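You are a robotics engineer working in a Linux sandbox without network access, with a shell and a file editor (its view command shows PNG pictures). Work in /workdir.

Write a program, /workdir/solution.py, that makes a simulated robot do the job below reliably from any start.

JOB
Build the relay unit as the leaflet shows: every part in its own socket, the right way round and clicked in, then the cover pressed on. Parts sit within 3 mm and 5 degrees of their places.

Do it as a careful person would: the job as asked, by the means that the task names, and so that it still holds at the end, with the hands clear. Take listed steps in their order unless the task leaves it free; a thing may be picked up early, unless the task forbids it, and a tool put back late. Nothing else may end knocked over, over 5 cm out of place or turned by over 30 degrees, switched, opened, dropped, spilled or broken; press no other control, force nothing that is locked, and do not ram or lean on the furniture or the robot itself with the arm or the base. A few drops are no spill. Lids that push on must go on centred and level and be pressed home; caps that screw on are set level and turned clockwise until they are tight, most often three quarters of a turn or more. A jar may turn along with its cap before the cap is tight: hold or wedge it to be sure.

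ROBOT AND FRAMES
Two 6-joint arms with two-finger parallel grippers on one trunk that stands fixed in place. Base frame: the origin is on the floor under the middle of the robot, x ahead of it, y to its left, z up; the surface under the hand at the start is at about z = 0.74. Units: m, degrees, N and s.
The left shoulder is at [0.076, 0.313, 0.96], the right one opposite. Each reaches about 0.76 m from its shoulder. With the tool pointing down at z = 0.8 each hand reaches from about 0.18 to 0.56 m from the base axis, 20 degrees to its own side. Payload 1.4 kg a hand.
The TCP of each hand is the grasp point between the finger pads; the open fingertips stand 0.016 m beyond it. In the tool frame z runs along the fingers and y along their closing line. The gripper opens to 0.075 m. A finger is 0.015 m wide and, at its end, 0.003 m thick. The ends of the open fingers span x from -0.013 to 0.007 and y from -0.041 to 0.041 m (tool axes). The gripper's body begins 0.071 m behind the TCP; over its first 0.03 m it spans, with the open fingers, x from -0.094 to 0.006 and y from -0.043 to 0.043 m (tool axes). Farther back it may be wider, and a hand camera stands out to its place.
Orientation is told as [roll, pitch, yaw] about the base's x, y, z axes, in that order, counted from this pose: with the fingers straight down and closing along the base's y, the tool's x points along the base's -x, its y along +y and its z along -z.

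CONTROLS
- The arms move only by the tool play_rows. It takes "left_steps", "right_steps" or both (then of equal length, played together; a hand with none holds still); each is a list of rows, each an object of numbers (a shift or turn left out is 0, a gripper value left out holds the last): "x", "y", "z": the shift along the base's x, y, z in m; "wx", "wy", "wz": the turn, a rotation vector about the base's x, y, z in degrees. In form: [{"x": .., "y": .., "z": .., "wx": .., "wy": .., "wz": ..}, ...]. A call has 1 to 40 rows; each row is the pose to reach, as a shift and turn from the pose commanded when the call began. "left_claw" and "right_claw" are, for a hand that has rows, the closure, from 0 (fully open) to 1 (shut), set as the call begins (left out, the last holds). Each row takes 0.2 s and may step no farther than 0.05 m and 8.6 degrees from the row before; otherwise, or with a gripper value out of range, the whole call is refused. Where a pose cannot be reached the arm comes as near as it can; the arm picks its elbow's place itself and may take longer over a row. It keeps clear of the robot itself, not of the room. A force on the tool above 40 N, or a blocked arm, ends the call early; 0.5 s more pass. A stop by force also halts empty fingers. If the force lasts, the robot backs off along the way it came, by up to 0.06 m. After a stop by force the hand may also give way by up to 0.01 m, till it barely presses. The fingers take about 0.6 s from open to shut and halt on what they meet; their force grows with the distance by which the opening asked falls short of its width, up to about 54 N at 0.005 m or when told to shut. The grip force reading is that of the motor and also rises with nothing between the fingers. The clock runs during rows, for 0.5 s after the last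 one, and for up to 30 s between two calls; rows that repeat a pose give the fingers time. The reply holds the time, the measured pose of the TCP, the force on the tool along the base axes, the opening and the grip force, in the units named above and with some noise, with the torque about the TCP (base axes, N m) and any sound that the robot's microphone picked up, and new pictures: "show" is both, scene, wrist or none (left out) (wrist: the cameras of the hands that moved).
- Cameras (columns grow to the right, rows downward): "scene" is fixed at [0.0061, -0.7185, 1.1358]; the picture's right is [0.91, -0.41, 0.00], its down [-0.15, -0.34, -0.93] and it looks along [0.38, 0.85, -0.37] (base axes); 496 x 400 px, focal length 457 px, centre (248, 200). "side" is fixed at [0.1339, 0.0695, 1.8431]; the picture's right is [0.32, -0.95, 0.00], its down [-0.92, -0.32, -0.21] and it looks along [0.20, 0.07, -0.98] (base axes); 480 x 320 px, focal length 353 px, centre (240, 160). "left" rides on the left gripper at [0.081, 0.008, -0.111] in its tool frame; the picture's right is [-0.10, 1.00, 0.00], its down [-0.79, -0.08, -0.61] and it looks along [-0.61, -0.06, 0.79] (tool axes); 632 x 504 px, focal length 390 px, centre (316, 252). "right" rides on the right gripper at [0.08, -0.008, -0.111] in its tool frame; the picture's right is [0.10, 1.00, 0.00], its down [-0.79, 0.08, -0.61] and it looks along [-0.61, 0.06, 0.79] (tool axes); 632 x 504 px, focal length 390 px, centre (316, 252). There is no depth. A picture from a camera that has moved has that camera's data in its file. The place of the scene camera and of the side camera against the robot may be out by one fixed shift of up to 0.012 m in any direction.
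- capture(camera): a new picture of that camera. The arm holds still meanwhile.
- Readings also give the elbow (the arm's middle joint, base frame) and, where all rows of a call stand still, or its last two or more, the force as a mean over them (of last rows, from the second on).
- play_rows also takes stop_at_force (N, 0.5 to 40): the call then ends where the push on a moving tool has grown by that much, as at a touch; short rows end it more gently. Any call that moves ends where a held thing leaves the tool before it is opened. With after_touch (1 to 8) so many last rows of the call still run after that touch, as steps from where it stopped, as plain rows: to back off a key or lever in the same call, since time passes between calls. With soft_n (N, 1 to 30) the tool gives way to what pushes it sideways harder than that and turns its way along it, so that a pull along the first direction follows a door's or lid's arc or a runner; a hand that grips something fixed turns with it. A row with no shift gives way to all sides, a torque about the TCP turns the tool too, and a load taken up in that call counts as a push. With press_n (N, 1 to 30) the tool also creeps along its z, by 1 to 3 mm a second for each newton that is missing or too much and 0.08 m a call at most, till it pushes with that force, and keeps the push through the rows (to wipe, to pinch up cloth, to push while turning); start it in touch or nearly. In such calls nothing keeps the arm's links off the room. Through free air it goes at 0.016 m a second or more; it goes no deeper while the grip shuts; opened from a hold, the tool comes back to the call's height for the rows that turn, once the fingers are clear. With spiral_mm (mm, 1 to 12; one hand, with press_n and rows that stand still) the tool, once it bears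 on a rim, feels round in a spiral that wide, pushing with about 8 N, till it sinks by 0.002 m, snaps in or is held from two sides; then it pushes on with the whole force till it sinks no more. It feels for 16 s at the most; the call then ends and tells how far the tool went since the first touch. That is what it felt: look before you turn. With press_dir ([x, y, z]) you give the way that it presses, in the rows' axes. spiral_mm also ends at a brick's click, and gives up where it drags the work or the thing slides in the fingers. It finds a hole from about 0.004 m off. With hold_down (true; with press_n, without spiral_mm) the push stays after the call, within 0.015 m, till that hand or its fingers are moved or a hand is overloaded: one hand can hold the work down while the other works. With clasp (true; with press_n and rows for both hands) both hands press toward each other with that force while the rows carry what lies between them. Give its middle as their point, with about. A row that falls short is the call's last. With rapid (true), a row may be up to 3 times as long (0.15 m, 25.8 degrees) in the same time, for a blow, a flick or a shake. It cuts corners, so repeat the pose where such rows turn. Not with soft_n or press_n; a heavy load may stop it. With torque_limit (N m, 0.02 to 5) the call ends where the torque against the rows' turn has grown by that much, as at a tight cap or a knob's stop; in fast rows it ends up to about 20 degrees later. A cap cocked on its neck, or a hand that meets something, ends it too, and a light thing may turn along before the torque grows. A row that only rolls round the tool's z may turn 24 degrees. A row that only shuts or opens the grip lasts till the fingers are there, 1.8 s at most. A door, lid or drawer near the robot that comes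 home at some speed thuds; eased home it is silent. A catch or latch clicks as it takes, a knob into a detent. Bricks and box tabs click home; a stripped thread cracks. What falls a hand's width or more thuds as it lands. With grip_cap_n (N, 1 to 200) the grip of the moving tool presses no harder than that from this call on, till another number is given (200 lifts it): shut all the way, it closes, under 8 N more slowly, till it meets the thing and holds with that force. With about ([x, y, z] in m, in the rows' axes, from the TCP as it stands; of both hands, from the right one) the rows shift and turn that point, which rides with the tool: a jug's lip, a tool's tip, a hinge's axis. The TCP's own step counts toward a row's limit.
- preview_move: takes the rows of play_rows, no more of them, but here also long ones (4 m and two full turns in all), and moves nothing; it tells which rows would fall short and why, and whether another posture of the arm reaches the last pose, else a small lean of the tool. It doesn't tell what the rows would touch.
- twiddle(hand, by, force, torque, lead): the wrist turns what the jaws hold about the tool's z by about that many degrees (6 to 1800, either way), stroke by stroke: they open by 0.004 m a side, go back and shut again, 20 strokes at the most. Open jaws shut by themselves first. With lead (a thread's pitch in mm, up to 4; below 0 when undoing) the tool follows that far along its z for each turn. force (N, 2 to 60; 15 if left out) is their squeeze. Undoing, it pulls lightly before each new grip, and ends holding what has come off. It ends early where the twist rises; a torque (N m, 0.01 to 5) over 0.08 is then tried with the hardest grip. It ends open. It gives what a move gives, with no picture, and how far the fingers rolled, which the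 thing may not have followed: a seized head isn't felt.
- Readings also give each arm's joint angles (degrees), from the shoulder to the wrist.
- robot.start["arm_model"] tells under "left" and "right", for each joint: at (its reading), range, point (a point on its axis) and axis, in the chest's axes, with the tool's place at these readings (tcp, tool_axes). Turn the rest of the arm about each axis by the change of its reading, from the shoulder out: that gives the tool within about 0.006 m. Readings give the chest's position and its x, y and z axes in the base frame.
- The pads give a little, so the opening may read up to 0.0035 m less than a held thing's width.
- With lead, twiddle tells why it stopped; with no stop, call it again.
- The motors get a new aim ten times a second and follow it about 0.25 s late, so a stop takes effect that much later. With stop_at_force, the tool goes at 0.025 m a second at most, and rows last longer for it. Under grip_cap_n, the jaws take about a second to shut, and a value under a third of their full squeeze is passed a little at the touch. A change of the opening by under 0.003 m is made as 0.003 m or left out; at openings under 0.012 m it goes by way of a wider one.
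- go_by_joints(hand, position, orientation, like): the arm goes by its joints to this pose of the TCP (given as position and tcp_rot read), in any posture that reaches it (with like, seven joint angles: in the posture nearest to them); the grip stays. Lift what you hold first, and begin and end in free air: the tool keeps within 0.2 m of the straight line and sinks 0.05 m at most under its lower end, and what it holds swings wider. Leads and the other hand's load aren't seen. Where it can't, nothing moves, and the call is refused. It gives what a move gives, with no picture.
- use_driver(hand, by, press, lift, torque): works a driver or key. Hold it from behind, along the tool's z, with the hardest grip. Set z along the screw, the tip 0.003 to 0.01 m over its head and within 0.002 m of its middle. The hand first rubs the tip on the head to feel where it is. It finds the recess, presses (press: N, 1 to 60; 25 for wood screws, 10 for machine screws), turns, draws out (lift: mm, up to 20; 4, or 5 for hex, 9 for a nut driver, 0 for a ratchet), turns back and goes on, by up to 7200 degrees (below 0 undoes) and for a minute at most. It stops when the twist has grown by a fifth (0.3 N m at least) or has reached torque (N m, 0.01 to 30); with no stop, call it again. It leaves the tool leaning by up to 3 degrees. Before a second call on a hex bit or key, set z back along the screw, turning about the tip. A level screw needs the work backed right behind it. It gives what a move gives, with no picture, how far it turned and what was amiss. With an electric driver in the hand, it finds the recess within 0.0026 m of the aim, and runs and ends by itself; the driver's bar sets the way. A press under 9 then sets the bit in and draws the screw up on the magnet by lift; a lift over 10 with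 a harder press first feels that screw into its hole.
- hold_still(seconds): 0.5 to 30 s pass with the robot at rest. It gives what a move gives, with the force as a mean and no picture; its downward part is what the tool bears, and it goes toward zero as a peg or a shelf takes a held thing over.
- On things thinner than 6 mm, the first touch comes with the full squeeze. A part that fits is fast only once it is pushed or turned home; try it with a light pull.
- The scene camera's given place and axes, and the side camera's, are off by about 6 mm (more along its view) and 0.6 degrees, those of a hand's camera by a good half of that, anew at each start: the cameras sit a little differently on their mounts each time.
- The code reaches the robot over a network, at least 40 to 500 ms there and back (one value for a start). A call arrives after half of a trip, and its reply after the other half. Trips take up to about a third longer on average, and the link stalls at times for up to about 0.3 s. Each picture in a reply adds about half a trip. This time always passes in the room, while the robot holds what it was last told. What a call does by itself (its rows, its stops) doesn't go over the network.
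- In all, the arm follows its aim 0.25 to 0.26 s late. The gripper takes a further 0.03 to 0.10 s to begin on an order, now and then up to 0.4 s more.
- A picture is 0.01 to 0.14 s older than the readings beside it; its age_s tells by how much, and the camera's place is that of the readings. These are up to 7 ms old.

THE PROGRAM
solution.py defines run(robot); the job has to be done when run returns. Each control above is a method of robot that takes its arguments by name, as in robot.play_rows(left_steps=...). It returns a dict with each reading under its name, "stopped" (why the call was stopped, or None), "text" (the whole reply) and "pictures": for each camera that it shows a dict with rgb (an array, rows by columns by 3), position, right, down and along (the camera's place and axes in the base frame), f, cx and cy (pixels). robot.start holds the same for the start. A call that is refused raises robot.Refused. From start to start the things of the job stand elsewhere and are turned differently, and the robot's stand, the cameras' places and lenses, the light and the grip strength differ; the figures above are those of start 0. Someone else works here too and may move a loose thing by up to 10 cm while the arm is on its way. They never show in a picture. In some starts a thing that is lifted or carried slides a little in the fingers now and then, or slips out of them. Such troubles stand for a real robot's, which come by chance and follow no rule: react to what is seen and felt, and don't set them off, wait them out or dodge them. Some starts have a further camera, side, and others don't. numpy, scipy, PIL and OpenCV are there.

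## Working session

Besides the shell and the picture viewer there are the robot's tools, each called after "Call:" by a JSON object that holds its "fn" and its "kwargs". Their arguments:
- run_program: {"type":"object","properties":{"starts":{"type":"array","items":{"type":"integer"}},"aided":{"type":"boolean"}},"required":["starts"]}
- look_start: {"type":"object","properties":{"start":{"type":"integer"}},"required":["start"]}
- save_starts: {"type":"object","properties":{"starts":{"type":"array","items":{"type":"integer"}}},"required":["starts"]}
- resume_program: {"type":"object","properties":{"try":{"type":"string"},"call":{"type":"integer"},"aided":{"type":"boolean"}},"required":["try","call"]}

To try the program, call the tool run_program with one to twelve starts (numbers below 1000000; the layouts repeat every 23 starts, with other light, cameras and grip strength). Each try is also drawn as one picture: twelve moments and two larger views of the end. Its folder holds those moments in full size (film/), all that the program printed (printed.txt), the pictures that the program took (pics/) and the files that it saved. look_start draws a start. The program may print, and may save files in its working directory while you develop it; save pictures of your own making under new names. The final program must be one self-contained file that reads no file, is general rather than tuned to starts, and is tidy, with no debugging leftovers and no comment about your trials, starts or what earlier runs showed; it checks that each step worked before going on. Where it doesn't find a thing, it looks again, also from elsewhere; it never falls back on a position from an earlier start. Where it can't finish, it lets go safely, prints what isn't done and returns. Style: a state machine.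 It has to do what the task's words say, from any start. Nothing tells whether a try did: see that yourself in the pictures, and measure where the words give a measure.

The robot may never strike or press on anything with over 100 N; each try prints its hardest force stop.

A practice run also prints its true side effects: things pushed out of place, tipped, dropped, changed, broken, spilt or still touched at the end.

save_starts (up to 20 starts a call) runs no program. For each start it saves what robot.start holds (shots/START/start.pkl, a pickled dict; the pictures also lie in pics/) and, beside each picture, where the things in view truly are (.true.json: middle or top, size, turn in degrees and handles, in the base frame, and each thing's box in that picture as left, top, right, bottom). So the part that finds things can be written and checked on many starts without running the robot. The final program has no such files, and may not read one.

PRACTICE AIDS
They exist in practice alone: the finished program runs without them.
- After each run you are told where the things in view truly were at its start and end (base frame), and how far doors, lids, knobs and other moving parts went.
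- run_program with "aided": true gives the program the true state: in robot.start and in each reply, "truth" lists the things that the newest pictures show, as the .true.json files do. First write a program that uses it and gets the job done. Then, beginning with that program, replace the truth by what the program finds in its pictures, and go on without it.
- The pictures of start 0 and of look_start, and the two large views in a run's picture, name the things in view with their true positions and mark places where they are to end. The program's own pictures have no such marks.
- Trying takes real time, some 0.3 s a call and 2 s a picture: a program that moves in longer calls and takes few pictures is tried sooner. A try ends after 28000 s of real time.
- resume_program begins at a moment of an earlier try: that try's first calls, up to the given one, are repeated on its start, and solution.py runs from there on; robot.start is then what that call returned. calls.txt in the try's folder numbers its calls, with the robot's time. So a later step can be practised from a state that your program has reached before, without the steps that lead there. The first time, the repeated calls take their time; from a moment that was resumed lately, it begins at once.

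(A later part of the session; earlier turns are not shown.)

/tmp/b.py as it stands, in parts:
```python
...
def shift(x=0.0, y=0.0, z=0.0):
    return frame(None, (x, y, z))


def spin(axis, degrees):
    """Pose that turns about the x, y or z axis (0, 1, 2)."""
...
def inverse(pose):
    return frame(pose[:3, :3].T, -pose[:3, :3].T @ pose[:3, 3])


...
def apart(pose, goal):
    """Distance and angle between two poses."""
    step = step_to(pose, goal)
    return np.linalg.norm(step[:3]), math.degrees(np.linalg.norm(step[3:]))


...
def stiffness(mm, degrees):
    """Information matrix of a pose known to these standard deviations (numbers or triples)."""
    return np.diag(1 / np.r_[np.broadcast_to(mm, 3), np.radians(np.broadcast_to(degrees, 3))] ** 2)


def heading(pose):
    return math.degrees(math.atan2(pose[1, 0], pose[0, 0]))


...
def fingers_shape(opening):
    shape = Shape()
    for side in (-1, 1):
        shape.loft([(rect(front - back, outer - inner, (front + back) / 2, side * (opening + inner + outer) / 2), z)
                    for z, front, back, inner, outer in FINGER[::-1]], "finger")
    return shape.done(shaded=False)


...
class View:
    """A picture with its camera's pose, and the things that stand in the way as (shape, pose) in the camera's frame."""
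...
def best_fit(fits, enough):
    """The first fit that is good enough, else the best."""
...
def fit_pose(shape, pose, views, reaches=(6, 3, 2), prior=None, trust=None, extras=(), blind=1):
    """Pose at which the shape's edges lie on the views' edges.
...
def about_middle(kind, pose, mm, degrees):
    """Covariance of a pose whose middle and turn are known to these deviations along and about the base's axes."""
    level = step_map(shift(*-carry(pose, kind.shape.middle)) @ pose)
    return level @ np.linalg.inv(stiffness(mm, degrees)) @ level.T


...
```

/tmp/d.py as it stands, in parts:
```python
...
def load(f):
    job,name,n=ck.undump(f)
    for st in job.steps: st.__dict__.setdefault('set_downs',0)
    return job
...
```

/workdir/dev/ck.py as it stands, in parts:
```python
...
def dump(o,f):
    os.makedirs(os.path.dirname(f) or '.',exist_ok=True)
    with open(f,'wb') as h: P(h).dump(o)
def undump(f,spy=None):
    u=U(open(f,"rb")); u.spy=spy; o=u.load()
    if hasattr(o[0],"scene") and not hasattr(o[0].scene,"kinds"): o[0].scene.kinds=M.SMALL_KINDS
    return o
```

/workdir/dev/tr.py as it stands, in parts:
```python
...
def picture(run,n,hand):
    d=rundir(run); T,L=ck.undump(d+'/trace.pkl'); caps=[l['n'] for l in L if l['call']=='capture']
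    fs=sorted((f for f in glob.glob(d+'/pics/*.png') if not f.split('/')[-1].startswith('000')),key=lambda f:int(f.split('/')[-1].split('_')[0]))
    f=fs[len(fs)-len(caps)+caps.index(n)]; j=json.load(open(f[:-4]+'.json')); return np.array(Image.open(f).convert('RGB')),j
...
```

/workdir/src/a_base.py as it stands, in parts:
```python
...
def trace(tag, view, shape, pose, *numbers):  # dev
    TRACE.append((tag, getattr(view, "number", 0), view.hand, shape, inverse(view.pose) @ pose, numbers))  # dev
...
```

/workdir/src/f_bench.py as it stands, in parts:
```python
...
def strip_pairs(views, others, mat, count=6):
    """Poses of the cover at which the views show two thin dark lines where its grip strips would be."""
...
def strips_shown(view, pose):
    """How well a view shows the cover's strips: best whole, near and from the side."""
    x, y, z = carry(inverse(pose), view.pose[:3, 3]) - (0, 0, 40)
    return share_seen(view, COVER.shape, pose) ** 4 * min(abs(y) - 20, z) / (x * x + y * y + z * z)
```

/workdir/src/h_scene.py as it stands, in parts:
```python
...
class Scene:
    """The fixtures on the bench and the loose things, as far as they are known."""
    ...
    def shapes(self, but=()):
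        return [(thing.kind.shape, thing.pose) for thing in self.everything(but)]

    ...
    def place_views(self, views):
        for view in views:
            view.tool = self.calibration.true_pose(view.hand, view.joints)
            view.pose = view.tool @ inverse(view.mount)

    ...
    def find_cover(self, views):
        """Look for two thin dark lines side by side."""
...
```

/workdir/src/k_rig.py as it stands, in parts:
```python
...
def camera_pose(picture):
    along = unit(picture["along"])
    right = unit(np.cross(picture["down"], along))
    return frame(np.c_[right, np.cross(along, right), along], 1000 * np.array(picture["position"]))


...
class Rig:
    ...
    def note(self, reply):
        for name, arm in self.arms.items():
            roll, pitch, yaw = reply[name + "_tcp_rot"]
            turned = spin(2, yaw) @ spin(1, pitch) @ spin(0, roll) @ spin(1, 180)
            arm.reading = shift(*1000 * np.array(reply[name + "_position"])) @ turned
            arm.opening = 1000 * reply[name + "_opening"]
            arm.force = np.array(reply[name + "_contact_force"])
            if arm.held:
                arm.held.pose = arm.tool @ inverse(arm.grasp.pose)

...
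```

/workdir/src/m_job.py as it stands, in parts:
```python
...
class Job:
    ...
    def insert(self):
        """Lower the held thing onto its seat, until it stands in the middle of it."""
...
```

View /workdir/view/a.png

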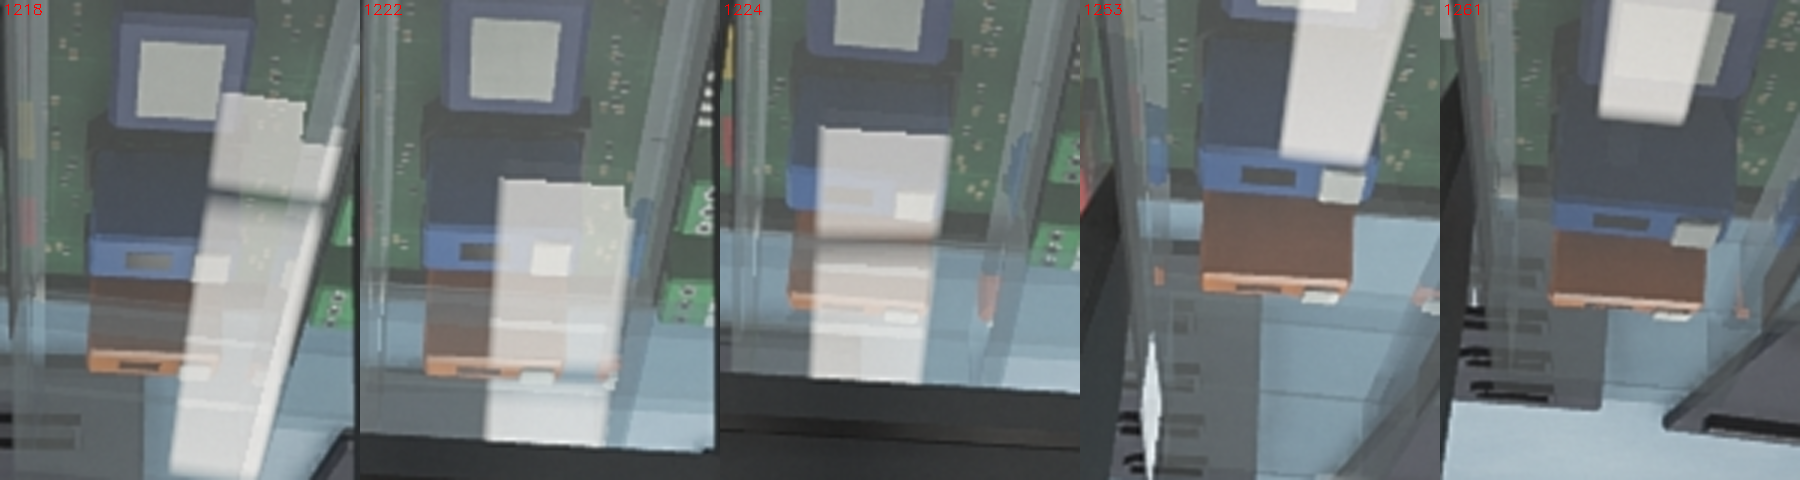

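```bash
cd /workdir; sed -n 1,275p src/j_plan.py; sed -n 165,236p src/c_models.py
```

```text
from i_reach import *

# ----------------------------------------------------------------------------- choosing grasps

LEAST_OPENING = 12.5


class Grasps:
    """Ways to hold a thing: the tool's pose in its frame, the number of the grip, its width, touch and cost."""

    def __init__(self, kind, pose, grip):
        self.kind, self.pose, self.grip = kind, pose, grip
        self.width, self.touch, self.cost = np.zeros(len(grip)), np.zeros((len(grip), 3)), np.zeros(len(grip))
        for number, (axis, solid) in enumerate(kind.grips):
            own, size = grip == number, solid.high - solid.low
            counts = np.where(np.arange(3) == axis, 1, np.clip(np.round(size), 3, 40)).astype(int)
            face = solid.low + size * (np.argwhere(np.ones(counts)) + 0.5) / counts
            x, _, z = np.moveaxis(carry_all(inverses(pose[own]), face), -1, 0)
            pad = np.clip(np.min([15.8 - z, 7.5 - x, (x + 17.3 - 0.89 * z) * 0.76, z + 12], 0) / 1.5, 0, 1) + 1e-9
            area = pad.mean(1) * size.prod() / size[axis]
            self.width[own], self.touch[own] = size[axis], pad @ face / pad.sum(1, keepdims=True)
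            self.cost[own] = (35 if kind.small else 150) / area

    def __getitem__(self, index):
        some = copy.copy(self)
        for name in ("pose", "grip", "width", "touch", "cost"):
            setattr(some, name, getattr(self, name)[index])
        return some

    def opened(self, by):
        return np.clip(self.width + by, LEAST_OPENING, OPEN)


@functools.lru_cache(maxsize=None)
def grasps_of(kind):
    poses, grips = [], []
    for number, (axis, solid) in enumerate(kind.grips):
        size, first, second = solid.high - solid.low, (axis + 1) % 3, (axis + 2) % 3
        counts = np.where(np.arange(3) == axis, 1, np.clip(np.round(size / 3.2), 2, 8) + 1).astype(int)
        tips = np.array(list(itertools.product(*(np.linspace(low, high, count) if count > 1 else [(low + high) / 2]
                                                 for low, high, count in zip(solid.low, solid.high, counts)))))
        for angle, flip in itertools.product(range(0, 360, 15), (0, 180)):
            rot = (spin(axis, angle) @ frame(np.eye(3)[:, [second, axis, first]]) @ spin(2, flip))[:3, :3]
            poses += [frame(rot, tip - rot @ TIP) for tip in tips]
            grips += [number] * len(tips)
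    grasps = Grasps(kind, np.array(poses), np.array(grips))
    grasps = grasps[grasps.cost < 1.8]
    skin = np.concatenate([solid.skin(3 if kind.small else 8) for solid in kind.solids])
    room = [gripper_distance(carry_all(inverses(some.pose), skin), some.width + 2.2).min(1)
            for some in (grasps[i:i + 200] for i in range(0, len(grasps.cost), 200))]
    return grasps[np.concatenate(room) > 1.0]


def way_out(poses):
    """The direction in which the tool leaves a thing on the bench: between upward and backward."""
    return unit(UP - poses[..., :3, 2])


def reach_to(x, y):
    """How far places lie from the nearer shoulder, seen from above."""
    return np.hypot(x - shoulder("left")[0], np.abs(y) - shoulder("left")[1])


def pair_room(giver, takers, least):
    """How far two grippers stay from each other while one takes a thing over, if that is more than least."""
    local = inverse(giver.pose) @ takers.pose
    room = np.where(local[:, 2, 2] < 0.65, 8.0, 0.0)
    for theirs, own, gap in ((0, 9, 0), (0, 0, 0), (8, 0, 0), (0, 9, 12), (8, 0, -12), (0, 9, 30), (8, 0, -30)):
        left = np.nonzero(room >= least)[0]
        poses = shift(z=max(-gap, 0)) @ local[left] @ shift(z=-max(gap, 0))
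        widths = takers[left].opened(own) if own else takers.width[left]
        width = giver.opened(theirs) if theirs else giver.width
        gaps = gripper_distance(gripper_points(poses, widths), width) - CLOUD_PLAY
        if gap == 0:
            gaps = np.minimum(gaps, gripper_distance(gripper_points(inverses(poses), width), widths) - CLOUD_PLAY)
        room[left] = np.minimum(room[left], gaps.min(1, initial=8.0))
    return room


class Plan:
    """An arm's grasp of a thing, the state that follows, the pose to bring the thing to, and the other arm's grasp."""

    def __init__(self, cost=np.inf, arm=None, grasp=None, state=None, pose=None, taker=None):
        self.cost, self.arm, self.grasp, self.state, self.pose, self.taker = cost, arm, grasp, state, pose, taker


class Rake:
    """An arm's pose and opening behind a part, and the shift along the bench by which it drags the part."""

    def __init__(self, cost=np.inf, arm=None, pose=None, opening=0, pull=None):
        self.cost, self.arm, self.pose, self.opening, self.pull = cost, arm, pose, opening, pull


class Planner:
    """Finds the cheapest way to get one thing into its seat.

    It shuns the step's failures, and each time the thing was laid down makes the next dearer, the more so if it is
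    done in the same way; with less care it takes narrower margins.
    """

    HAND_OVER, SET_DOWN, DETOUR = 1.5, 2.5, 9.0
    MEETING_TURNS = np.array([spin(2, yaw) @ spin(0, roll) @ spin(1, pitch) for yaw in range(-45, 46, 15)
                              for roll in range(-45, 46, 15) for pitch in range(0, 360, 15)])

    def __init__(self, scene, arms, thing, seat, step, care):
        self.scene, self.arms, self.kind, self.seat = scene, arms, thing.kind, seat
        self.failures, self.care = step.failures, care
        self.set_down_toll, self.detour_toll = 3 * (step.set_downs + step.detours), 2 * step.set_downs + 6 * step.detours
        self.solids = FURNITURE + scene.solids([thing])
        self.grasps = grasps_of(self.kind)
        self.known = {}

    def remember(self, key, make):
            self.known[key] = make()

    def shunned(self, arm, poses):
        return sum(3 * np.exp(-(np.linalg.norm(poses[:, :3, 3] - pose[:3, 3], axis=1) / 60) ** 2
                              - np.square(poses[:, :3, :3] - pose[:3, :3]).sum((1, 2)) / 0.3)
                   for name, pose in self.failures if name == arm.name)

    def posture(self, arm, poses, backs, care):
        """Cost of the arm's posture and of its camera's view, at poses and on the way there."""
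        eye = unit(poses[:, :3, :3] @ (inverse(arm.mount)[:3, 3] - TIP))
        costs = np.maximum(arm.strain(poses, care), arm.strain(moved(poses, backs), care) / 2)
        costs += 14 * np.maximum(0.65 - eye[:, 2], 0) ** 2 + self.shunned(arm, poses)
        return np.where(poses[:, 2, 2] < -0.5, costs + 2.5 * (1 + poses[:, 2, 2]), np.inf)

    def pick_costs(self, arm, pose, grasps, lying=None):
        """Cost of taking the thing from a pose, or of setting it down there, by each grasp, and how far to open.

        If it is lying otherwise, the closing fingers have to turn it into that pose.
        """
        poses, spans = pose @ grasps.pose, grasps.width
        if lying is not None:
            spans = 2 * np.abs(carry_all(inverses(poses) @ lying, self.kind.skin)[..., 1]).max(1)
        costs, openings = self.posture(arm, poses, 30 * way_out(poses), self.care) + grasps.cost, np.zeros(len(poses))
        solids = self.solids + [solid.at(pose if lying is None else lying) for solid in self.kind.solids]
        good = np.nonzero(np.isfinite(costs))[0]
        costs[good] += tight(arm.room(moved(poses[good], 2.2 * UP), grasps.width[good], self.solids, 6.0), 1.2) / 2
        good = np.nonzero(np.isfinite(costs))[0]
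        extra = np.full(len(good), np.inf)
        for by in (14, 9, 6):
            some = np.nonzero(extra > (4 / by) ** 2)[0]
            places, opened = poses[good[some]], np.clip(spans[good[some]] + by, LEAST_OPENING, OPEN)
            rooms = [arm.room(moved(places, 2.2 * UP + gap * way_out(places)), opened, solids, 6.0) for gap in (0, 14)]
            cost = tight(np.minimum(*rooms), 1.2) / 2 + (4 / by) ** 2
            better = cost < extra[some]
            extra[some[better]], openings[good[some[better]]] = cost[better], opened[better]
        costs[good] += extra
        return costs, openings

    def place_costs(self, arm, grasps, care):
        """Cost of putting the thing into its seat by each grasp, and the seat's twin that has this cost."""
        table = []
        for twin in self.kind.twins:
            poses = self.seat @ twin @ grasps.pose
            lever = np.linalg.norm(grasps.touch[:, :2], axis=1) / (0.4 * self.kind.radius)
            costs = self.posture(arm, poses, (self.kind.depth + 22) * UP, care) + grasps.cost + lever ** 2
            costs += np.maximum(arm.softness(poses) - 4.2, 0) ** 2
            for openings, lift in ((grasps.width, 0), (grasps.opened(6), 0), (grasps.opened(6), 14)):
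                good = np.nonzero(np.isfinite(costs))[0]
                room = arm.room(moved(poses[good], lift * UP), openings[good], self.solids, 8.0)
                costs[good] += tight(room, 1.2, care) / 2
            table.append(costs)
        return np.min(table, 0), np.argmin(table, 0)

    def meeting(self, arm, giver, taker):
        """Cost and pose of the thing at which the other arm can take it over."""
        other = self.arms[OTHER[arm.name]]
        across = unit(SIDE[arm.name] * (taker.pose[:3, 2] - giver.pose[:3, 2]))
        square = unit(np.cross(across, giver.pose[:3, 0] + 0.3 * giver.pose[:3, 1]))
        turns = self.MEETING_TURNS @ frame([square, across, np.cross(square, across)]) @ shift(*-self.kind.shape.middle)
        poses = np.concatenate([shift(x, y, TABLE + z) @ turns for x, y, z in (
            (330, 0, 80), (330, 0, 130), (330, 0, 190), (400, 0, 130), (340, 70, 130), (340, -70, 130))])
        costs = (poses[:, 2, 3] - TABLE) / 400
        for hand, grasp, back in ((arm, giver, 0), (other, taker, 0), (arm, giver, 50), (other, taker, 60)):
            good = np.nonzero(np.isfinite(costs))[0]
            costs[good] += hand.strain(poses[good] @ grasp.pose @ shift(z=-back)) / 2
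        good = np.argsort(costs)[:min(250, np.isfinite(costs).sum())]
        if len(good) == 0:
            return np.inf, None
        own, theirs = poses[good] @ giver.pose, poses[good] @ taker.pose
        room = np.min([arm.room(own, giver.opened(8), self.solids, 40), other.room(theirs, taker.opened(9), self.solids, 40),
                       clearance(carry_all(poses[good], self.kind.skin), 0.0, self.solids, 40),
                       limb_room(arm, own, other, theirs)], 0)
        costs = costs[good] + tight(room, 14) / 2
        return costs.min(), poses[good[costs.argmin()]]

    def takers(self, arm):
        """Grasps by which an arm can insert the thing, and their costs; those that leave little margin cost more."""
        def make():
            costs = self.place_costs(arm, self.grasps, max(self.care, 0.3))[0]
            chosen = varied(self.grasps, costs, 300, 3.0)
            marginal = [np.isinf(self.place_costs(arm, self.grasps[chosen], care)[0]) for care in (0.6, 1.0)]
            return self.grasps[chosen], costs[chosen] + 3 * sum(marginal)

        return self.remember(arm.name, make)

    def hand_over(self, arm, grasp):
        """The cheapest hand-overs from a grasp, as (cost without the meeting, taker) pairs; the cameras' rays should cross."""
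        def make():
            other = self.arms[OTHER[arm.name]]
            takers, costs = self.takers(other)
            own, theirs = (unit((poses @ inverse(hand.mount))[..., :3, 3] - self.kind.shape.middle)
                           for hand, poses in ((arm, grasp.pose), (other, takers.pose)))
            room = pair_room(grasp, takers, 1.3 * self.care)
            costs = costs + self.HAND_OVER + 1.5 * tight(room, 1.3, self.care) + 2 * (theirs @ own) ** 4
            return [(costs[k], takers[k]) for k in varied(takers, costs, 5, 1e3)]

        return self.remember((arm.name, np.round(grasp.pose, 2).tobytes()), make)

    def onward(self, starts, best):
        """The cheapest plan that inserts or hands over, for (arm, grasps, costs so far) triples, if it beats best."""
        pairs = []
        for arm, grasps, costs in starts:
            ends, twins = self.place_costs(arm, grasps, self.care)
            i = np.argmin(costs + ends)
            if costs[i] + ends[i] < best.cost:
                best = Plan(costs[i] + ends[i], arm, grasps[i], "insert", self.seat @ self.kind.twins[twins[i]])
        for arm, grasps, costs in starts:
            least = self.takers(self.arms[OTHER[arm.name]])[1].min(initial=np.inf) + self.HAND_OVER
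            for i in varied(grasps, costs, 120, 3.0):
                if costs[i] + least < min([best.cost] + [pair.cost + 1 for pair in pairs]):
                    pairs += [Plan(costs[i] + cost, arm, grasps[i], "hand over", None, taker)
                              for cost, taker in self.hand_over(arm, grasps[i])]
        for plan in sorted(pairs, key=lambda pair: pair.cost)[:60]:
            if plan.cost + 0.3 < best.cost:
                key = (plan.arm.name, np.round(np.r_[plan.grasp.pose[:3, :3], plan.taker.pose[:3, :3]] * 9).astype(int).tobytes())
                cost, _ = self.remember(key, lambda: self.meeting(plan.arm, plan.grasp, plan.taker))
                plan.cost += cost
                best = min(best, plan, key=lambda one: one.cost)
        return best

    def picks(self, pose, lying=None):
        """For each arm that can take the thing from a pose: the arm, its grasps and their costs."""
        def make():
            some = self.grasps[(pose @ self.grasps.pose)[:, 2, 2] < -0.5]
            tips = gripper_points(pose @ some.pose, some.width)[:, CLOUD[:, 2] > 12, 2].min(1)
            rise = np.maximum(carry(pose, self.kind.skin)[:, 2].min() - tips, 0)
            upward = pose[2, :3] - (some.pose[:, :3, 1] @ pose[2, :3])[:, None] * some.pose[:, :3, 1]
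            some = Grasps(self.kind, moved(some.pose, rise[:, None] * upward), some.grip)
            return some[some.cost < 5]

        grasps, starts = self.remember(np.round(pose[2, :3] + 2, 4).tobytes(), make), []
        for arm in self.arms.values():
            costs = self.pick_costs(arm, pose, grasps, lying)[0]
            good = np.isfinite(costs)
            if good.any():
                starts.append((arm, grasps[good], costs[good]))
        return starts

    def least_cost(self):
        return min(self.takers(arm)[1].min(initial=np.inf) for arm in self.arms.values())

    def detour_cost(self):
        """What it costs to put a part aside and begin anew with it."""
        return self.least_cost() + self.DETOUR + self.detour_toll if self.kind.small else np.inf

    def rough_pick(self, pose):
        """The cheapest pick that only serves to move the thing; the fingers may turn it, into the plan's pose."""
        best, level = Plan(), levelled(self.kind, pose, range(6))
        for degrees in (0, 10, -10, 20, -20, 30, -30):
            square = turned(self.kind, level, spin(2, degrees)[:3, :3])
            for arm, grasps, costs in self.picks(square, pose):
                axes = np.array([axis for axis, _ in self.kind.grips])[grasps.grip]
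                slope = np.degrees(np.arcsin(np.abs(pose[2, axes])))
                costs = costs + (degrees / 12) ** 2 + (slope / 12) ** 2 + self.detour_cost()
                best = min(best, Plan(costs.min(), arm, grasps[costs.argmin()], "move", square), key=lambda plan: plan.cost)
        return best

    def righting(self, pose):
        """The cheapest grip that sets a part upright that leans in its seat, as (cost, arm, grasp, opening)."""
        self.solids = [solid for solid in self.solids if solid.distance(carry(self.seat, self.kind.shape.middle)[None])[0] > 0]
        self.name, self.shape, self.solids, self.grips, self.colour = name, shape, solids, grips, colour
        self.stands, self.depth, self.catch = stands, depth, catch
        self.twins = [np.eye(4), spin(2, 180)][:1 + symmetric]
        self.radius = np.linalg.norm(shape.high - shape.low) / 2
        self.small = self.radius < 30
        self.skin = np.concatenate([solid.skin(6 if self.small else 14) for solid in solids])

    def joined(self, other, place):
        """The kind of this thing with another one fitted to it."""
        shape = Shape().add(self.shape).add(other.shape, place).done()
        return Kind("unit", shape, self.solids + [solid.at(place) for solid in other.solids])


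def tray_kind(name, width, pockets=(), ribs=()):
    solids = [box(width, 130.4, 0, 8)] + [box(10, 110, 8, 16, x) for x in ribs]
    solids += [box(*np.ptp(bore, axis=0) + 4, 8, 11.5, *(bore.min(0) + bore.max(0)) / 2) for bore in pockets]
    return Kind(name, tray_shape(width, pockets, ribs), solids)


def relay_kind(colour):
    whole, body = box(13.1, 29.3, 0, 32), box(13.1, 29.3, 7.35, 30.65)
    grips = [(0, body), (1, body), (2, box(12.4, 24, 0, 32, 0, -2))]
    return Kind(colour + " relay", relay_shape(colour), [whole], grips, colour, (0, 2, 3, 4, 5), 6.9, 7.0)


def fuse_kind(colour):
    body = box(18.8, 4.8, 6.55, 18.9)
    grips = [(0, body), (1, body), (2, box(14.5, 3.4, 0, 18.9))]
    return Kind(colour + " fuse", fuse_shape(colour), [body, box(14.5, 0.8, 0, 6.55)], grips, colour, (2, 4), 6.4, 1.4, True)


def block_kind():
    body, plug = box(15.7, 13.7, 6.3, 18.7), box(15, 8, 0, 6.3, 0, 1)
    grips = [(0, body), (1, body), (2, box(15, 8, 0, 18.7, 0, 1))]
    return Kind("terminal block", block_shape(), [body, plug], grips, "green", range(6), 5.9, 0.3)


def sink_kind():
    body = box(32, 20, 4, 20)
    return Kind("heat sink", sink_shape(), [body, box(27.2, 4.2, 0, 4)], [(0, body), (1, body)], "fin", range(1, 6), 4.1, 0.0, True)


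def radio_kind():
    can, sheet, pins = box(25, 20, 6.9, 15, -3.9), box(36, 22, 5, 6.9), box(27.8, 17.9, 0, 5)
    grips = [(0, can), (1, can), (0, sheet), (1, sheet), (1, box(15.85, 17.9, 0, 5, -4))]
    return Kind("radio module", radio_shape(), [can, sheet, pins], grips, "red", (0, 1), 8.0, 2.0)


def board_kind():
    handle = box(27.9, 23.9, 0, 23.9)
    solids = [box(184, 114, -1.9, 0), handle, box(33, 12, 0, 5.3, 0, -41), box(33, 23, 0, 6.2, 0, 39)]
    for x in COLUMNS:
        solids += [box(17.4, 33.2, 0, 8.1, x), box(19.5, 6.4, 0, 7.1, x, 39), box(20.1, 13, 0, 7.1, x, -41)]
    return Kind("board", board_shape(), solids, [(0, handle), (1, handle)], depth=9.0)


PALM = palm_shape()
NEST = Kind("nest", nest_shape(), [box(239.8, 169.9, 0, 10), box(208.8, 138.7, 10, 19)]
            + fence((192, 122.1), (184.5, 114.5), 19, 30))
TRAY_COLUMNS = (-72, -24, 24, 72)
LEFT_TRAY = tray_kind("left tray", 210.4, [rect(14.2, 30, x, -28, 3.9) for x in TRAY_COLUMNS] + [
    rect(29.4, 5.4, -45, 29), rect(17.4, 5.4, -49, 43), disc(2.4, 33.5, 36), disc(2.4, 56.5, 36)])
RIGHT_TRAY = tray_kind("right tray", 210.4, [rect(15.5, 2.4, x, -31) for x in TRAY_COLUMNS]
                       + [rect(16.1, 9, x, 30, 2.8) for x in TRAY_COLUMNS])
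REST = tray_kind("rest", 200.4, ribs=(-62, 62))
RELAYS = {colour: relay_kind(colour) for colour in ("orange", "blue")}
FUSES = {colour: fuse_kind(colour) for colour in FUSE_COLOURS}
BLOCK, SINK, RADIO, BOARD = block_kind(), sink_kind(), radio_kind(), board_kind()
COVER = Kind("cover", cover_shape(), [box(198, 128, 0, 28), box(191, 45.6, 28, 46)], [(1, box(100, 45.6, 30, 46))],
             depth=6.0, catch=2.6, symmetric=True)
SMALL_KINDS = [*RELAYS.values(), *FUSES.values(), BLOCK, SINK, RADIO]
```

Call:
{"fn": "run_program", "kwargs": {"starts": [321,314,313], "aided": true}}

```text
start 321: the program ran to its end; ended at 38 s after 32 calls; force stops 0; side effects: none; picture: runs/068_start321/film.png
truly, at the start (base frame, m): relay board middle [0.354, 0.259, 0.769], turned -118.0 degrees; orange relay middle [0.717, 0.335, 0.746], turned 94.0 degrees; red fuse middle [0.684, -0.326, 0.742], turned -106.0 degrees; terminal block middle [0.542, -0.34, 0.755], turned -121.0 degrees; blue relay middle [0.577, 0.261, 0.754], turned 10.0 degrees; yellow fuse middle [0.609, 0.094, 0.742], turned -44.0 degrees; terminal block middle [0.453, -0.428, 0.747], turned 63.0 degrees; blue relay middle [0.622, 0.199, 0.752], turned 2.0 degrees; blue fuse middle [0.64, -0.106, 0.742], turned 5.0 degrees; terminal block middle [0.345, 0.001, 0.747], turned -138.0 degrees; orange relay middle [0.715, 0.272, 0.746], turned 94.0 degrees; green fuse middle [0.303, -0.119, 0.742], turned 53.0 degrees; terminal block middle [0.489, -0.299, 0.755], turned 56.0 degrees; radio module middle [0.63, 0.39, 0.748], turned 108.0 degrees; heat sink middle [0.62, 0.017, 0.75], turned 6.0 degrees; clear cover middle [0.355, -0.316, 0.763], turned -91.0 degrees
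truly, at the end (base frame, m): relay board middle [0.354, 0.259, 0.769], turned -118.0 degrees; orange relay middle [0.717, 0.335, 0.746], turned 94.0 degrees; red fuse middle [0.684, -0.326, 0.742], turned -106.0 degrees; terminal block middle [0.542, -0.34, 0.755], turned -121.0 degrees; blue relay middle [0.577, 0.261, 0.754], turned 10.0 degrees; yellow fuse middle [0.609, 0.094, 0.742], turned -44.0 degrees; terminal block middle [0.453, -0.428, 0.747], turned 63.0 degrees; blue relay middle [0.622, 0.199, 0.752], turned 2.0 degrees; blue fuse middle [0.64, -0.106, 0.742], turned 5.0 degrees; terminal block middle [0.345, 0.001, 0.747], turned -138.0 degrees; orange relay middle [0.715, 0.272, 0.746], turned 94.0 degrees; green fuse middle [0.303, -0.119, 0.742], turned 53.0 degrees; terminal block middle [0.489, -0.299, 0.755], turned 56.0 degrees; radio module middle [0.63, 0.39, 0.748], turned 108.0 degrees; heat sink middle [0.62, 0.017, 0.75], turned 6.0 degrees; clear cover middle [0.355, -0.316, 0.763], turned -91.0 degrees
calls 32 troubles 0 left 16 51s

start 314: the program ran to its end; ended at 43 s after 31 calls; force stops 0; side effects: none; picture: runs/068_start314/film.png
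truly, at the start (base frame, m): relay board middle [0.379, 0.421, 0.769], turned 90.0 degrees; orange relay middle [0.719, 0.481, 0.746], turned -104.0 degrees; red fuse middle [0.666, -0.123, 0.75], turned 176.0 degrees; terminal block middle [0.622, -0.192, 0.755], turned -7.0 degrees; blue relay middle [0.605, 0.385, 0.754], turned 3.0 degrees; yellow fuse middle [0.399, 0.215, 0.742], turned 15.0 degrees; terminal block middle [0.341, -0.108, 0.747], turned -104.0 degrees; blue relay middle [0.655, 0.239, 0.746], turned -125.0 degrees; blue fuse middle [0.429, -0.068, 0.742], turned 141.0 degrees; terminal block middle [0.572, -0.255, 0.747], turned 87.0 degrees; orange relay middle [0.53, 0.439, 0.754], turned -180.0 degrees; green fuse middle [0.372, -0.003, 0.742], turned 102.0 degrees; terminal block middle [0.453, 0.001, 0.747], turned 107.0 degrees; radio module middle [0.674, 0.404, 0.752], turned -130.0 degrees; heat sink middle [0.554, 0.573, 0.75], turned -125.0 degrees; clear cover middle [0.467, -0.195, 0.763], turned -90.0 degrees
truly, at the end (base frame, m): relay board middle [0.379, 0.421, 0.769], turned 90.0 degrees; orange relay middle [0.719, 0.481, 0.746], turned -104.0 degrees; red fuse middle [0.666, -0.123, 0.75], turned 176.0 degrees; terminal block middle [0.622, -0.192, 0.755], turned -7.0 degrees; blue relay middle [0.605, 0.385, 0.754], turned 3.0 degrees; yellow fuse middle [0.399, 0.215, 0.742], turned 15.0 degrees; terminal block middle [0.341, -0.108, 0.747], turned -104.0 degrees; blue relay middle [0.655, 0.239, 0.746], turned -125.0 degrees; blue fuse middle [0.429, -0.068, 0.742], turned 141.0 degrees; terminal block middle [0.572, -0.255, 0.747], turned 87.0 degrees; orange relay middle [0.53, 0.439, 0.754], turned -180.0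 degrees; green fuse middle [0.372, -0.003, 0.742], turned 102.0 degrees; terminal block middle [0.453, 0.001, 0.747], turned 107.0 degrees; radio module middle [0.674, 0.404, 0.752], turned -130.0 degrees; heat sink middle [0.554, 0.573, 0.75], turned -125.0 degrees; clear cover middle [0.467, -0.195, 0.763], turned -90.0 degrees
calls 31 troubles 0 left 16 50s

start 313: the program ran to its end; ended at 40 s after 32 calls; force stops 0; side effects: none; picture: runs/068_start313/film.png
truly, at the start (base frame, m): relay board middle [0.31, 0.359, 0.769], turned -98.0 degrees; orange relay middle [0.563, 0.464, 0.754], turned 89.0 degrees; red fuse middle [0.466, -0.263, 0.742], turned -158.0 degrees; terminal block middle [0.71, -0.225, 0.747], turned 45.0 degrees; blue relay middle [0.468, 0.333, 0.753], turned 179.0 degrees; yellow fuse middle [0.301, 0.077, 0.742], turned 109.0 degrees; terminal block middle [0.359, -0.032, 0.747], turned -127.0 degrees; blue relay middle [0.462, 0.29, 0.752], turned 179.0 degrees; blue fuse middle [0.676, -0.331, 0.742], turned -16.0 degrees; terminal block middle [0.642, -0.06, 0.747], turned -36.0 degrees; orange relay middle [0.478, 0.409, 0.754], turned -171.0 degrees; green fuse middle [0.377, 0.09, 0.742], turned -130.0 degrees; terminal block middle [0.636, -0.02, 0.747], turned 159.0 degrees; radio module middle [0.608, 0.213, 0.748], turned -65.0 degrees; heat sink middle [0.32, 0.144, 0.75], turned -96.0 degrees; clear cover middle [0.367, -0.142, 0.763], turned -178.0 degrees
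truly, at the end (base frame, m): relay board middle [0.31, 0.359, 0.769], turned -98.0 degrees; orange relay middle [0.563, 0.464, 0.754], turned 89.0 degrees; red fuse middle [0.466, -0.263, 0.742], turned -158.0 degrees; terminal block middle [0.71, -0.225, 0.747], turned 45.0 degrees; blue relay middle [0.468, 0.333, 0.753], turned 179.0 degrees; yellow fuse middle [0.301, 0.077, 0.742], turned 109.0 degrees; terminal block middle [0.359, -0.032, 0.747], turned -127.0 degrees; blue relay middle [0.462, 0.29, 0.752], turned 179.0 degrees; blue fuse middle [0.676, -0.331, 0.742], turned -16.0 degrees; terminal block middle [0.642, -0.06, 0.747], turned -36.0 degrees; orange relay middle [0.478, 0.409, 0.754], turned -171.0 degrees; green fuse middle [0.377, 0.09, 0.742], turned -130.0 degrees; terminal block middle [0.636, -0.02, 0.747], turned 159.0 degrees; radio module middle [0.608, 0.213, 0.748], turned -65.0 degrees; heat sink middle [0.32, 0.144, 0.75], turned -96.0 degrees; clear cover middle [0.367, -0.142, 0.763], turned -178.0 degrees
calls 32 troubles 0 left 16 56s
```

```bash
cd /workdir; cat > /tmp/a.py <<'E'
import sys; sys.path.insert(0,'/workdir/dev')
from devrun import *
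import glob
for s,true in ((321,(355,-316,-91)),(314,(467,-195,-90)),(313,(367,-142,-178))):
    job,name,n=ck.undump(glob.glob(f'runs/068_start{s}/ck/*_choose.pkl')[0]); views=ck.undump(f'runs/068_start{s}/views.pkl'); sc=job.scene
    sc.place_views(views)
    print(s,len(sc.things),sc.mat.reshape(-1,2).min(0),sc.mat.reshape(-1,2).max(0),[ (t.middle,heading(t.pose)) for t in sc.things if t.kind is COVER],true)
    if s==313: print([t.kind.name for t in sc.things]); continue
    others=sc.shapes([t for t in sc.things if t.kind is not BOARD])
    for pose in strip_pairs(views,others,sc.mat)[:3]:
        print(' cand',pose[:3,3],heading(pose))
        for view in sorted(views, key=lambda view: -strips_shown(view, pose))[:2]:
            row=[]
            for y in (0,-45,45):
                p=pose@shift(y=y)
                for blind in (2,4):
                    fit = fit_pose(COVER.shape, p, [view], (10, 5, 3, 2), p, stiffness((8, 4, 1.5), (0.5, 0.5, 4)), blind=blind)
                    row.append(f'{fit.quality:.2f}/{fit.count}')
                row.append(str(fit.pose[:2,3].round())+' |')
            print('   ',view.number,*row)
E
python /tmp/a.py
```

```text
321 17 [ 249.5 -647.5] [858.5 648.5] [(array([ 352.5, -316. ,  781.5]), 89.0368431214156)] (355, -316, -91)
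 cand [ 353. -315.  740.] 90.0
    4 0.93/232 0.92/232 [ 353. -316.] | 0.91/209 0.50/210 [ 398. -316.] | 0.87/244 0.70/244 [ 305. -318.] |
    16 0.92/213 0.92/213 [ 353. -315.] | 0.89/180 0.53/180 [ 398. -315.] | 0.88/235 0.75/235 [ 308. -314.] |
 cand [ 351. -287.  740.] 96.00000000000001
    4 0.69/243 0.70/241 [ 353. -288.] | 0.65/220 0.35/223 [ 398. -283.] | 0.72/215 0.63/217 [ 306. -292.] |
    16 0.69/215 0.68/215 [ 353. -287.] | 0.63/199 0.35/196 [ 399. -282.] | 0.73/238 0.63/238 [ 308. -287.] |
 cand [ 349. -267.  740.] 99.0
    4 0.59/252 0.58/249 [ 353. -272.] | 0.52/221 0.27/237 [ 399. -261.] | 0.61/193 0.56/196 [ 306. -273.] |
    16 0.55/218 0.54/218 [ 353. -267.] | 0.43/196 0.27/195 [ 399. -260.] | 0.60/240 0.54/239 [ 308. -270.] |
314 16 [ 300.5 -497.5] [858.5 768.5] [(array([ 466.7, -194.6,  780.7]), 89.83799189814674)] (467, -195, -90)
 cand [ 467. -195.  740.] 90.0
    15 0.94/174 0.92/175 [ 467. -195.] | 0.63/169 0.53/167 [ 512. -194.] | 0.89/192 0.57/192 [ 422. -195.] |
    11 0.93/253 0.91/253 [ 467. -194.] | 0.66/222 0.59/222 [ 513. -193.] | 0.94/132 0.93/132 [ 422. -194.] |
 cand [ 463. -171.  740.] 99.0
    7 0.76/209 0.77/212 [ 465. -174.] | 0.74/182 0.40/185 [ 511. -165.] | 0.76/231 0.44/240 [ 421. -182.] |
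    15 0.80/184 0.77/177 [ 467. -180.] | 0.59/175 0.30/179 [ 507. -160.] | 0.81/196 0.52/196 [ 421. -183.] |
 cand [ 473. -219.  740.] 102.0
    15 0.76/180 0.73/181 [ 467. -213.] | 0.48/171 0.46/165 [ 513. -209.] | 0.70/196 0.46/193 [ 422. -219.] |
    11 0.68/261 0.67/261 [ 467. -221.] | 0.57/226 0.54/222 [ 513. -199.] | 0.67/137 0.68/137 [ 422. -220.] |
313 18 [ 252.5 -596.5] [858.5 699.5] [(array([ 367.2, -143.2,  782.5]), 2.251567411923721)] (367, -142, -178)
['board', 'cover', 'yellow fuse', 'green fuse', 'blue fuse', 'orange relay', 'orange relay', 'blue relay', 'radio module', 'terminal block', 'red fuse', 'blue relay', 'heat sink', 'terminal block', 'blue fuse', 'terminal block', 'terminal block', 'blue fuse']
```

```bash
cd /workdir; cat > /tmp/a.py <<'E'
import sys; sys.path.insert(0,'/workdir/dev')
from devrun import *
import glob
out=[]
for d in sorted(glob.glob('runs/05[26]_start*')+glob.glob('runs/062_start*')):
    try: T,log=ck.undump(d+'/trace.pkl')
    except Exception as e: continue
    got=[t for t in T if t[0] in('thing','held') and any(x is COVER.shape for x in t)]
    if got and not out: print([type(x) for x in got[0]],[type(x) for x in T[0]])
    out.append((d,got))
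    del T,log
ck.dump([out],'dev/covers.pkl'); print(len(out),sum(len(g) for _,g in out))
E
python /tmp/a.py; grep -n -B1 -A8 "def trace" src/a_base.py
```

```text
[<class 'str'>, <class 'int'>, <class 'str'>, <class 'b_shape.Shape'>, <class 'numpy.ndarray'>, <class 'tuple'>] [<class 'str'>, <class 'int'>, <class 'str'>, <class 'b_shape.Shape'>, <class 'numpy.ndarray'>, <class 'tuple'>]
36 420
13-TRACE = []  # dev
14:def trace(tag, view, shape, pose, *numbers):  # dev
15-    TRACE.append((tag, getattr(view, "number", 0), view.hand, shape, inverse(view.pose) @ pose, numbers))  # dev
16-def say(*words):  # dev
17-    print("   ", *(f"{word:.2f}" if isinstance(word, float) else word for word in words), file=open("log.txt", "a"))  # dev
18-
19-# ----------------------------------------------------------------------------- frames (mm, degrees)
20-
21-TABLE = 740.0
22-UP = np.array([0.0, 0.0, 1.0])
```

```bash
cd /workdir; cat dev/tr.py | head -30; cat > /tmp/c.py <<'E'
import sys; sys.path.insert(0,'/workdir/dev')
from devrun import *
import glob,json,os
def cover_views(tags=('thing',)):
    for d,got in ck.undump('dev/covers.pkl')[0]:
        if not got: continue
        f=sorted(glob.glob(d+'/ck/*_choose.pkl'),key=os.path.getmtime)[-1]; job,_,_=ck.undump(f)
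        T,log=ck.undump(d+'/trace.pkl'); by={l['n']:l for l in log}
        caps=[l['n'] for l in log if l['call']=='capture']
        pics=sorted((x for x in glob.glob(d+'/pics/*.png') if not x.split('/')[-1].startswith('000')),key=lambda x:int(x.split('/')[-1].split('_')[0]))
        if len(pics)!=len(caps): continue
        for k,(tag,n,hand,shape,local,q) in enumerate(got):
            if tag not in tags: continue
            x=pics[caps.index(n)]; p=json.load(open(x[:-4]+'.json')); p['rgb']=cv2.imread(x)[...,::-1].copy()
            arm=job.arms[hand]; v=View(p,camera_pose(p)); op=1000*by[n][hand+'_opening']
            v.blockers=[(fingers_shape(round(2*op)/2),arm.mount),(PALM,arm.mount)]; v.gain=arm.__dict__.get('gain',np.ones(3))
            # level the frame so that the cover lies flat on the bench
            pose=v.pose@local; flat=shift(*pose[:2,3],TABLE)@spin(2,heading(pose)); v.pose=flat@inverse(local) if tag=='thing' else v.pose
            yield d[5:],k,v,(flat if tag=='thing' else pose),q[0]
E
cat > /tmp/a.py <<'E'
import sys; sys.path.insert(0,'/tmp')
from c import *
trust=lambda p: np.linalg.inv(about_middle(COVER,p,(8,8,1.5),(0.5,0.5,4)))
rows=[]
for d,k,v,pose,q in cover_views():
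    if k>2: continue
    r=[]
    for x,y in ((0,0),(0,45),(0,-45),(25,0),(-25,0),(50,0),(-50,0)):
        p=pose@shift(x,y); f=fit_pose(COVER.shape,p,[v],(10,5,3,2),p,trust(p),blind=4)
        r.append((f.quality,f.count,apart(f.pose,pose)[0]))
    r=np.array(r); wrong=r[r[:,2]>8]
    rows.append((k,q,r[0,0],r[0,1],wrong[:,0].max(),(wrong[:,0]*wrong[:,1]).max()/(r[0,0]*r[0,1])))
A=np.array(rows); np.set_printoptions(precision=2)
for k in range(3):
    B=A[A[:,0]==k]; print(k,len(B)); 
    for j,name in ((1,'learnt'),(2,'blind'),(4,'wrong'),(5,'ratio')): print('  ',name,np.percentile(B[:,j],[0,10,50,90,100]))
    print('   wrong-right',np.percentile(B[:,4]-B[:,2],[0,10,50,90,100]))
E
python /tmp/a.py
```

```text
"tr.py RUN n1 n2 ... [tag=..] [z=..] : overlays of traced fits at call numbers"
import sys,glob,json; sys.path.insert(0,'/workdir/dev'); import ck
from k_rig import *
from PIL import Image
def rundir(r): return sorted(glob.glob(f'/workdir/runs/{r}*'))[0]
def picture(run,n,hand):
    d=rundir(run); T,L=ck.undump(d+'/trace.pkl'); caps=[l['n'] for l in L if l['call']=='capture']
    fs=sorted((f for f in glob.glob(d+'/pics/*.png') if not f.split('/')[-1].startswith('000')),key=lambda f:int(f.split('/')[-1].split('_')[0]))
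    f=fs[len(fs)-len(caps)+caps.index(n)]; j=json.load(open(f[:-4]+'.json')); return np.array(Image.open(f).convert('RGB')),j
def draw(rgb,j,items,size=400,margin=25,full=False):
    v=View(dict(rgb=rgb,f=j['f'],cx=j['cx'],cy=j['cy']),np.eye(4))
    w=(0,0,*v.size) if full or not items else v.window(items[0][0],items[0][1],margin) or (0,0,*v.size)
    k=max(1,min(6,round(size/max(w[2]-w[0],w[3]-w[1])+.4))); im=cv2.resize(rgb[w[1]:w[3],w[0]:w[2]],None,fx=k,fy=k,interpolation=cv2.INTER_CUBIC)
    for (sh,loc),c in zip(items,[(255,0,255),(255,255,0),(0,255,255)]*3):
        f=v.draw([(sh,loc)],w,k); g=np.r_[sh.group,-1][f]; e=(g!=np.roll(g,1,0))|(g!=np.roll(g,1,1)); im[e]=(im[e]*.45+np.array(c)*.55)
    s=size/max(im.shape[:2]); im=cv2.resize(im,None,fx=s,fy=s,interpolation=cv2.INTER_AREA); out=np.zeros((size,size,3),np.uint8); out[:im.shape[0],:im.shape[1]]=im; return out
def save(ims,cols):
    ims=ims+[ims[0]*0]*(-len(ims)%cols); Image.fromarray(np.vstack([np.hstack(ims[i:i+cols]) for i in range(0,len(ims),cols)])).save('/workdir/view/a.png')
if __name__=='__main__':
    o=dict(a.split('=') for a in sys.argv[2:] if '=' in a); ns=[int(a) for a in sys.argv[2:] if '=' not in a]; run=sys.argv[1]
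    T,L=ck.undump(rundir(run)+'/trace.pkl'); ims=[]; caps=[l['n'] for l in L if l['call']=='capture']
    for n in ns:
        n=max(c for c in caps if c<=n); it=[t for t in T if t[1]==n and o.get('tag','') in t[0]]; rgb,j=picture(run,n,None)
        items=[(t[3],t[4]) for t in it]
        im=draw(rgb,j,items if 'raw' not in o else [],int(o.get('z',400)),int(o.get('m',25)),'full' in o); cv2.putText(im,f'{n} '+' '.join(f'{t[0]} {t[5][-1]:.2f}' for t in it),(3,14),0,.45,(255,0,0),1); ims.append(im)
    save(ims,int(o.get('c',min(3,len(ims)))))Traceback (most recent call last):
  File "/tmp/a.py", line 5, in <module>
    for d,k,v,pose,q in cover_views():
                        ~~~~~~~~~~~^^
  File "/tmp/c.py", line 15, in cover_views
    arm=job.arms[hand]; v=View(p,camera_pose(p)); op=1000*by[n][hand+'_opening']
                                                          ~~~~~^^^^^^^^^^^^^^^^^
KeyError: 'right_opening'
```

```bash
cd /workdir; sed -i "s/op=1000\*by\[n\]\[hand+'_opening'\]/op=1000*next(by[m][hand+'_opening'] for m in range(n,0,-1) if m in by and hand+'_opening' in by[m])/" /tmp/c.py; python /tmp/a.py
```

```text
0 36
   learnt [0.31 0.89 0.92 0.93 0.94]
   blind [0.09 0.89 0.91 0.92 0.92]
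   wrong [0.15 0.74 0.77 0.78 0.78]
   ratio [0.83 0.84 0.87 0.92 1.55]
   wrong-right [-0.17 -0.16 -0.14 -0.13  0.19]
1 36
   learnt [0.73 0.78 0.85 0.9  0.93]
   blind [0.69 0.75 0.84 0.88 0.91]
   wrong [0.59 0.65 0.76 0.81 0.86]
   ratio [0.81 0.85 0.99 1.03 1.06]
   wrong-right [-0.18 -0.13 -0.09 -0.03 -0.  ]
2 36
   learnt [0.71 0.79 0.85 0.89 0.9 ]
   blind [0.69 0.78 0.83 0.87 0.89]
   wrong [0.6  0.69 0.75 0.79 0.83]
   ratio [0.84 0.87 1.   1.08 1.11]
   wrong-right [-0.13 -0.11 -0.09 -0.06 -0.03]
```

```bash
cd /workdir; cat > /tmp/a.py <<'E'
import sys; sys.path.insert(0,'/tmp')
from c import *
trust=lambda p: np.linalg.inv(about_middle(COVER,p,(8,8,1.5),(0.5,0.5,4)))
rng=np.random.default_rng(0)
RIV=[(0,45),(0,-45),(14,0),(-14,0),(35,0),(-35,0)]
def blind(v,p): return fit_pose(COVER.shape,p,[v],(6,3,2),p,np.linalg.inv(about_middle(COVER,p,(4,4,1),(0.5,0.5,3))),blind=3)
def local(v,p):
    t=np.linalg.inv(about_middle(COVER,p,(2,2,1),(1.5,1.5,3)))
    return best_fit((fit_pose(COVER.shape,p,[v],r,p,t,[],len(r)-2) for r in ((6,3,2),(18,9,4,2))),0.7)
def lead(v,p):
    own=blind(v,p); return own.quality, own.quality-max([f.quality for f in (blind(v,p@shift(*r)) for r in RIV) if apart(f.pose,own.pose)[0]>6]+[0])
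right=[];wrong=[];glob_=[]
for d,k,v,pose,q in cover_views():
    if k==0:
        sc=Scene(); sc.mat=np.array([[[0,-900]],[[1000,-900]],[[1000,900]],[[0,900]]],np.float32); t=sc.find_cover([v])
        glob_.append(-1 if t is None else round(apart(t.pose,pose)[0],1))
    if k!=1: continue
    right.append((q,*lead(v,pose)))
    for i in range(8):
        a=rng.uniform(0,6.28); r=rng.uniform(10,70)
        off=(r*math.cos(a),r*math.sin(a)) if i<2 else (rng.uniform(-60,60),rng.choice([0,45,-45])+rng.normal()*3)
        f=local(v,pose@shift(*off))
        if f.quality>0.55 and apart(f.pose,pose)[0]>5: wrong.append((f.quality,*lead(v,f.pose),*(inverse(pose)@f.pose)[:2,3]))
np.set_printoptions(precision=2)
print(glob_); R=np.array(right); W=np.array(wrong); print(np.sort(R[:,2])); print(np.sort(R[:,1])); print(len(W),'of',8*len(R)); print(W[np.argsort(-W[:,2])][:25])
E
python /tmp/a.py
```

```text
[np.float64(0.3), -1, np.float64(0.1), np.float64(0.1), np.float64(0.0), np.float64(0.2), np.float64(0.0), np.float64(0.1), np.float64(0.1), np.float64(0.0), np.float64(0.0), np.float64(37.8), np.float64(0.0), np.float64(0.3), np.float64(0.1), np.float64(0.1), np.float64(0.1), np.float64(0.0), np.float64(0.0), np.float64(0.0), np.float64(0.1), np.float64(0.1), np.float64(0.0), np.float64(0.0), np.float64(172.9), np.float64(0.1), np.float64(0.0), np.float64(0.0), np.float64(0.1), np.float64(0.3), np.float64(0.0), np.float64(0.1), np.float64(0.1), np.float64(0.1), np.float64(0.0), np.float64(0.1)]
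[0.   0.01 0.02 0.02 0.03 0.03 0.04 0.04 0.04 0.04 0.05 0.05 0.05 0.06 0.06 0.06 0.06 0.06 0.06 0.06 0.06 0.06 0.06 0.06 0.07 0.07 0.07 0.07 0.07 0.08 0.08 0.08 0.09
 0.09 0.09 0.11]
[0.69 0.71 0.74 0.74 0.76 0.8  0.8  0.81 0.81 0.81 0.82 0.83 0.83 0.83 0.83 0.84 0.84 0.84 0.84 0.85 0.85 0.85 0.85 0.85 0.85 0.85 0.86 0.86 0.86 0.87 0.87 0.88 0.88
 0.88 0.91 0.91]
215 of 288
[[  0.75   0.8    0.09  -6.03   0.4 ]
 [  0.84   0.85   0.08  -9.31   0.11]
 [  0.86   0.83   0.05   6.81   0.21]
 [  0.82   0.82   0.04  -8.38  -0.62]
 [  0.75   0.63   0.02  -6.2    0.17]
 [  0.82   0.81   0.01   9.43  -0.12]
 [  0.57   0.19   0.01 -29.58  40.68]
 [  0.83   0.82   0.   -10.19  -0.05]
 [  0.6    0.63   0.    40.5   47.44]
 [  0.75   0.79  -0.    -7.17  -0.15]
 [  0.78   0.82  -0.    23.91   5.01]
 [  0.77   0.3   -0.   -12.55  35.56]
 [  0.69   0.19  -0.   -11.73 -35.27]
 [  0.79   0.83  -0.    33.37   0.28]
 [  0.71   0.69  -0.    -8.44   0.05]
 [  0.75   0.81  -0.01   8.33  -0.34]
 [  0.75   0.53  -0.01   9.86  46.78]
 [  0.75   0.78  -0.01   7.89  -0.26]
 [  0.77   0.79  -0.01  38.64   5.8 ]
 [  0.67   0.33  -0.01  40.42   5.09]
 [  0.72   0.79  -0.02  54.58   0.72]
 [  0.71   0.51  -0.02  22.64  45.35]
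 [  0.73   0.76  -0.02 -42.79  -0.18]
 [  0.8    0.78  -0.02 -23.18  -1.62]
 [  0.83   0.82  -0.03 -19.25  -0.09]]
```

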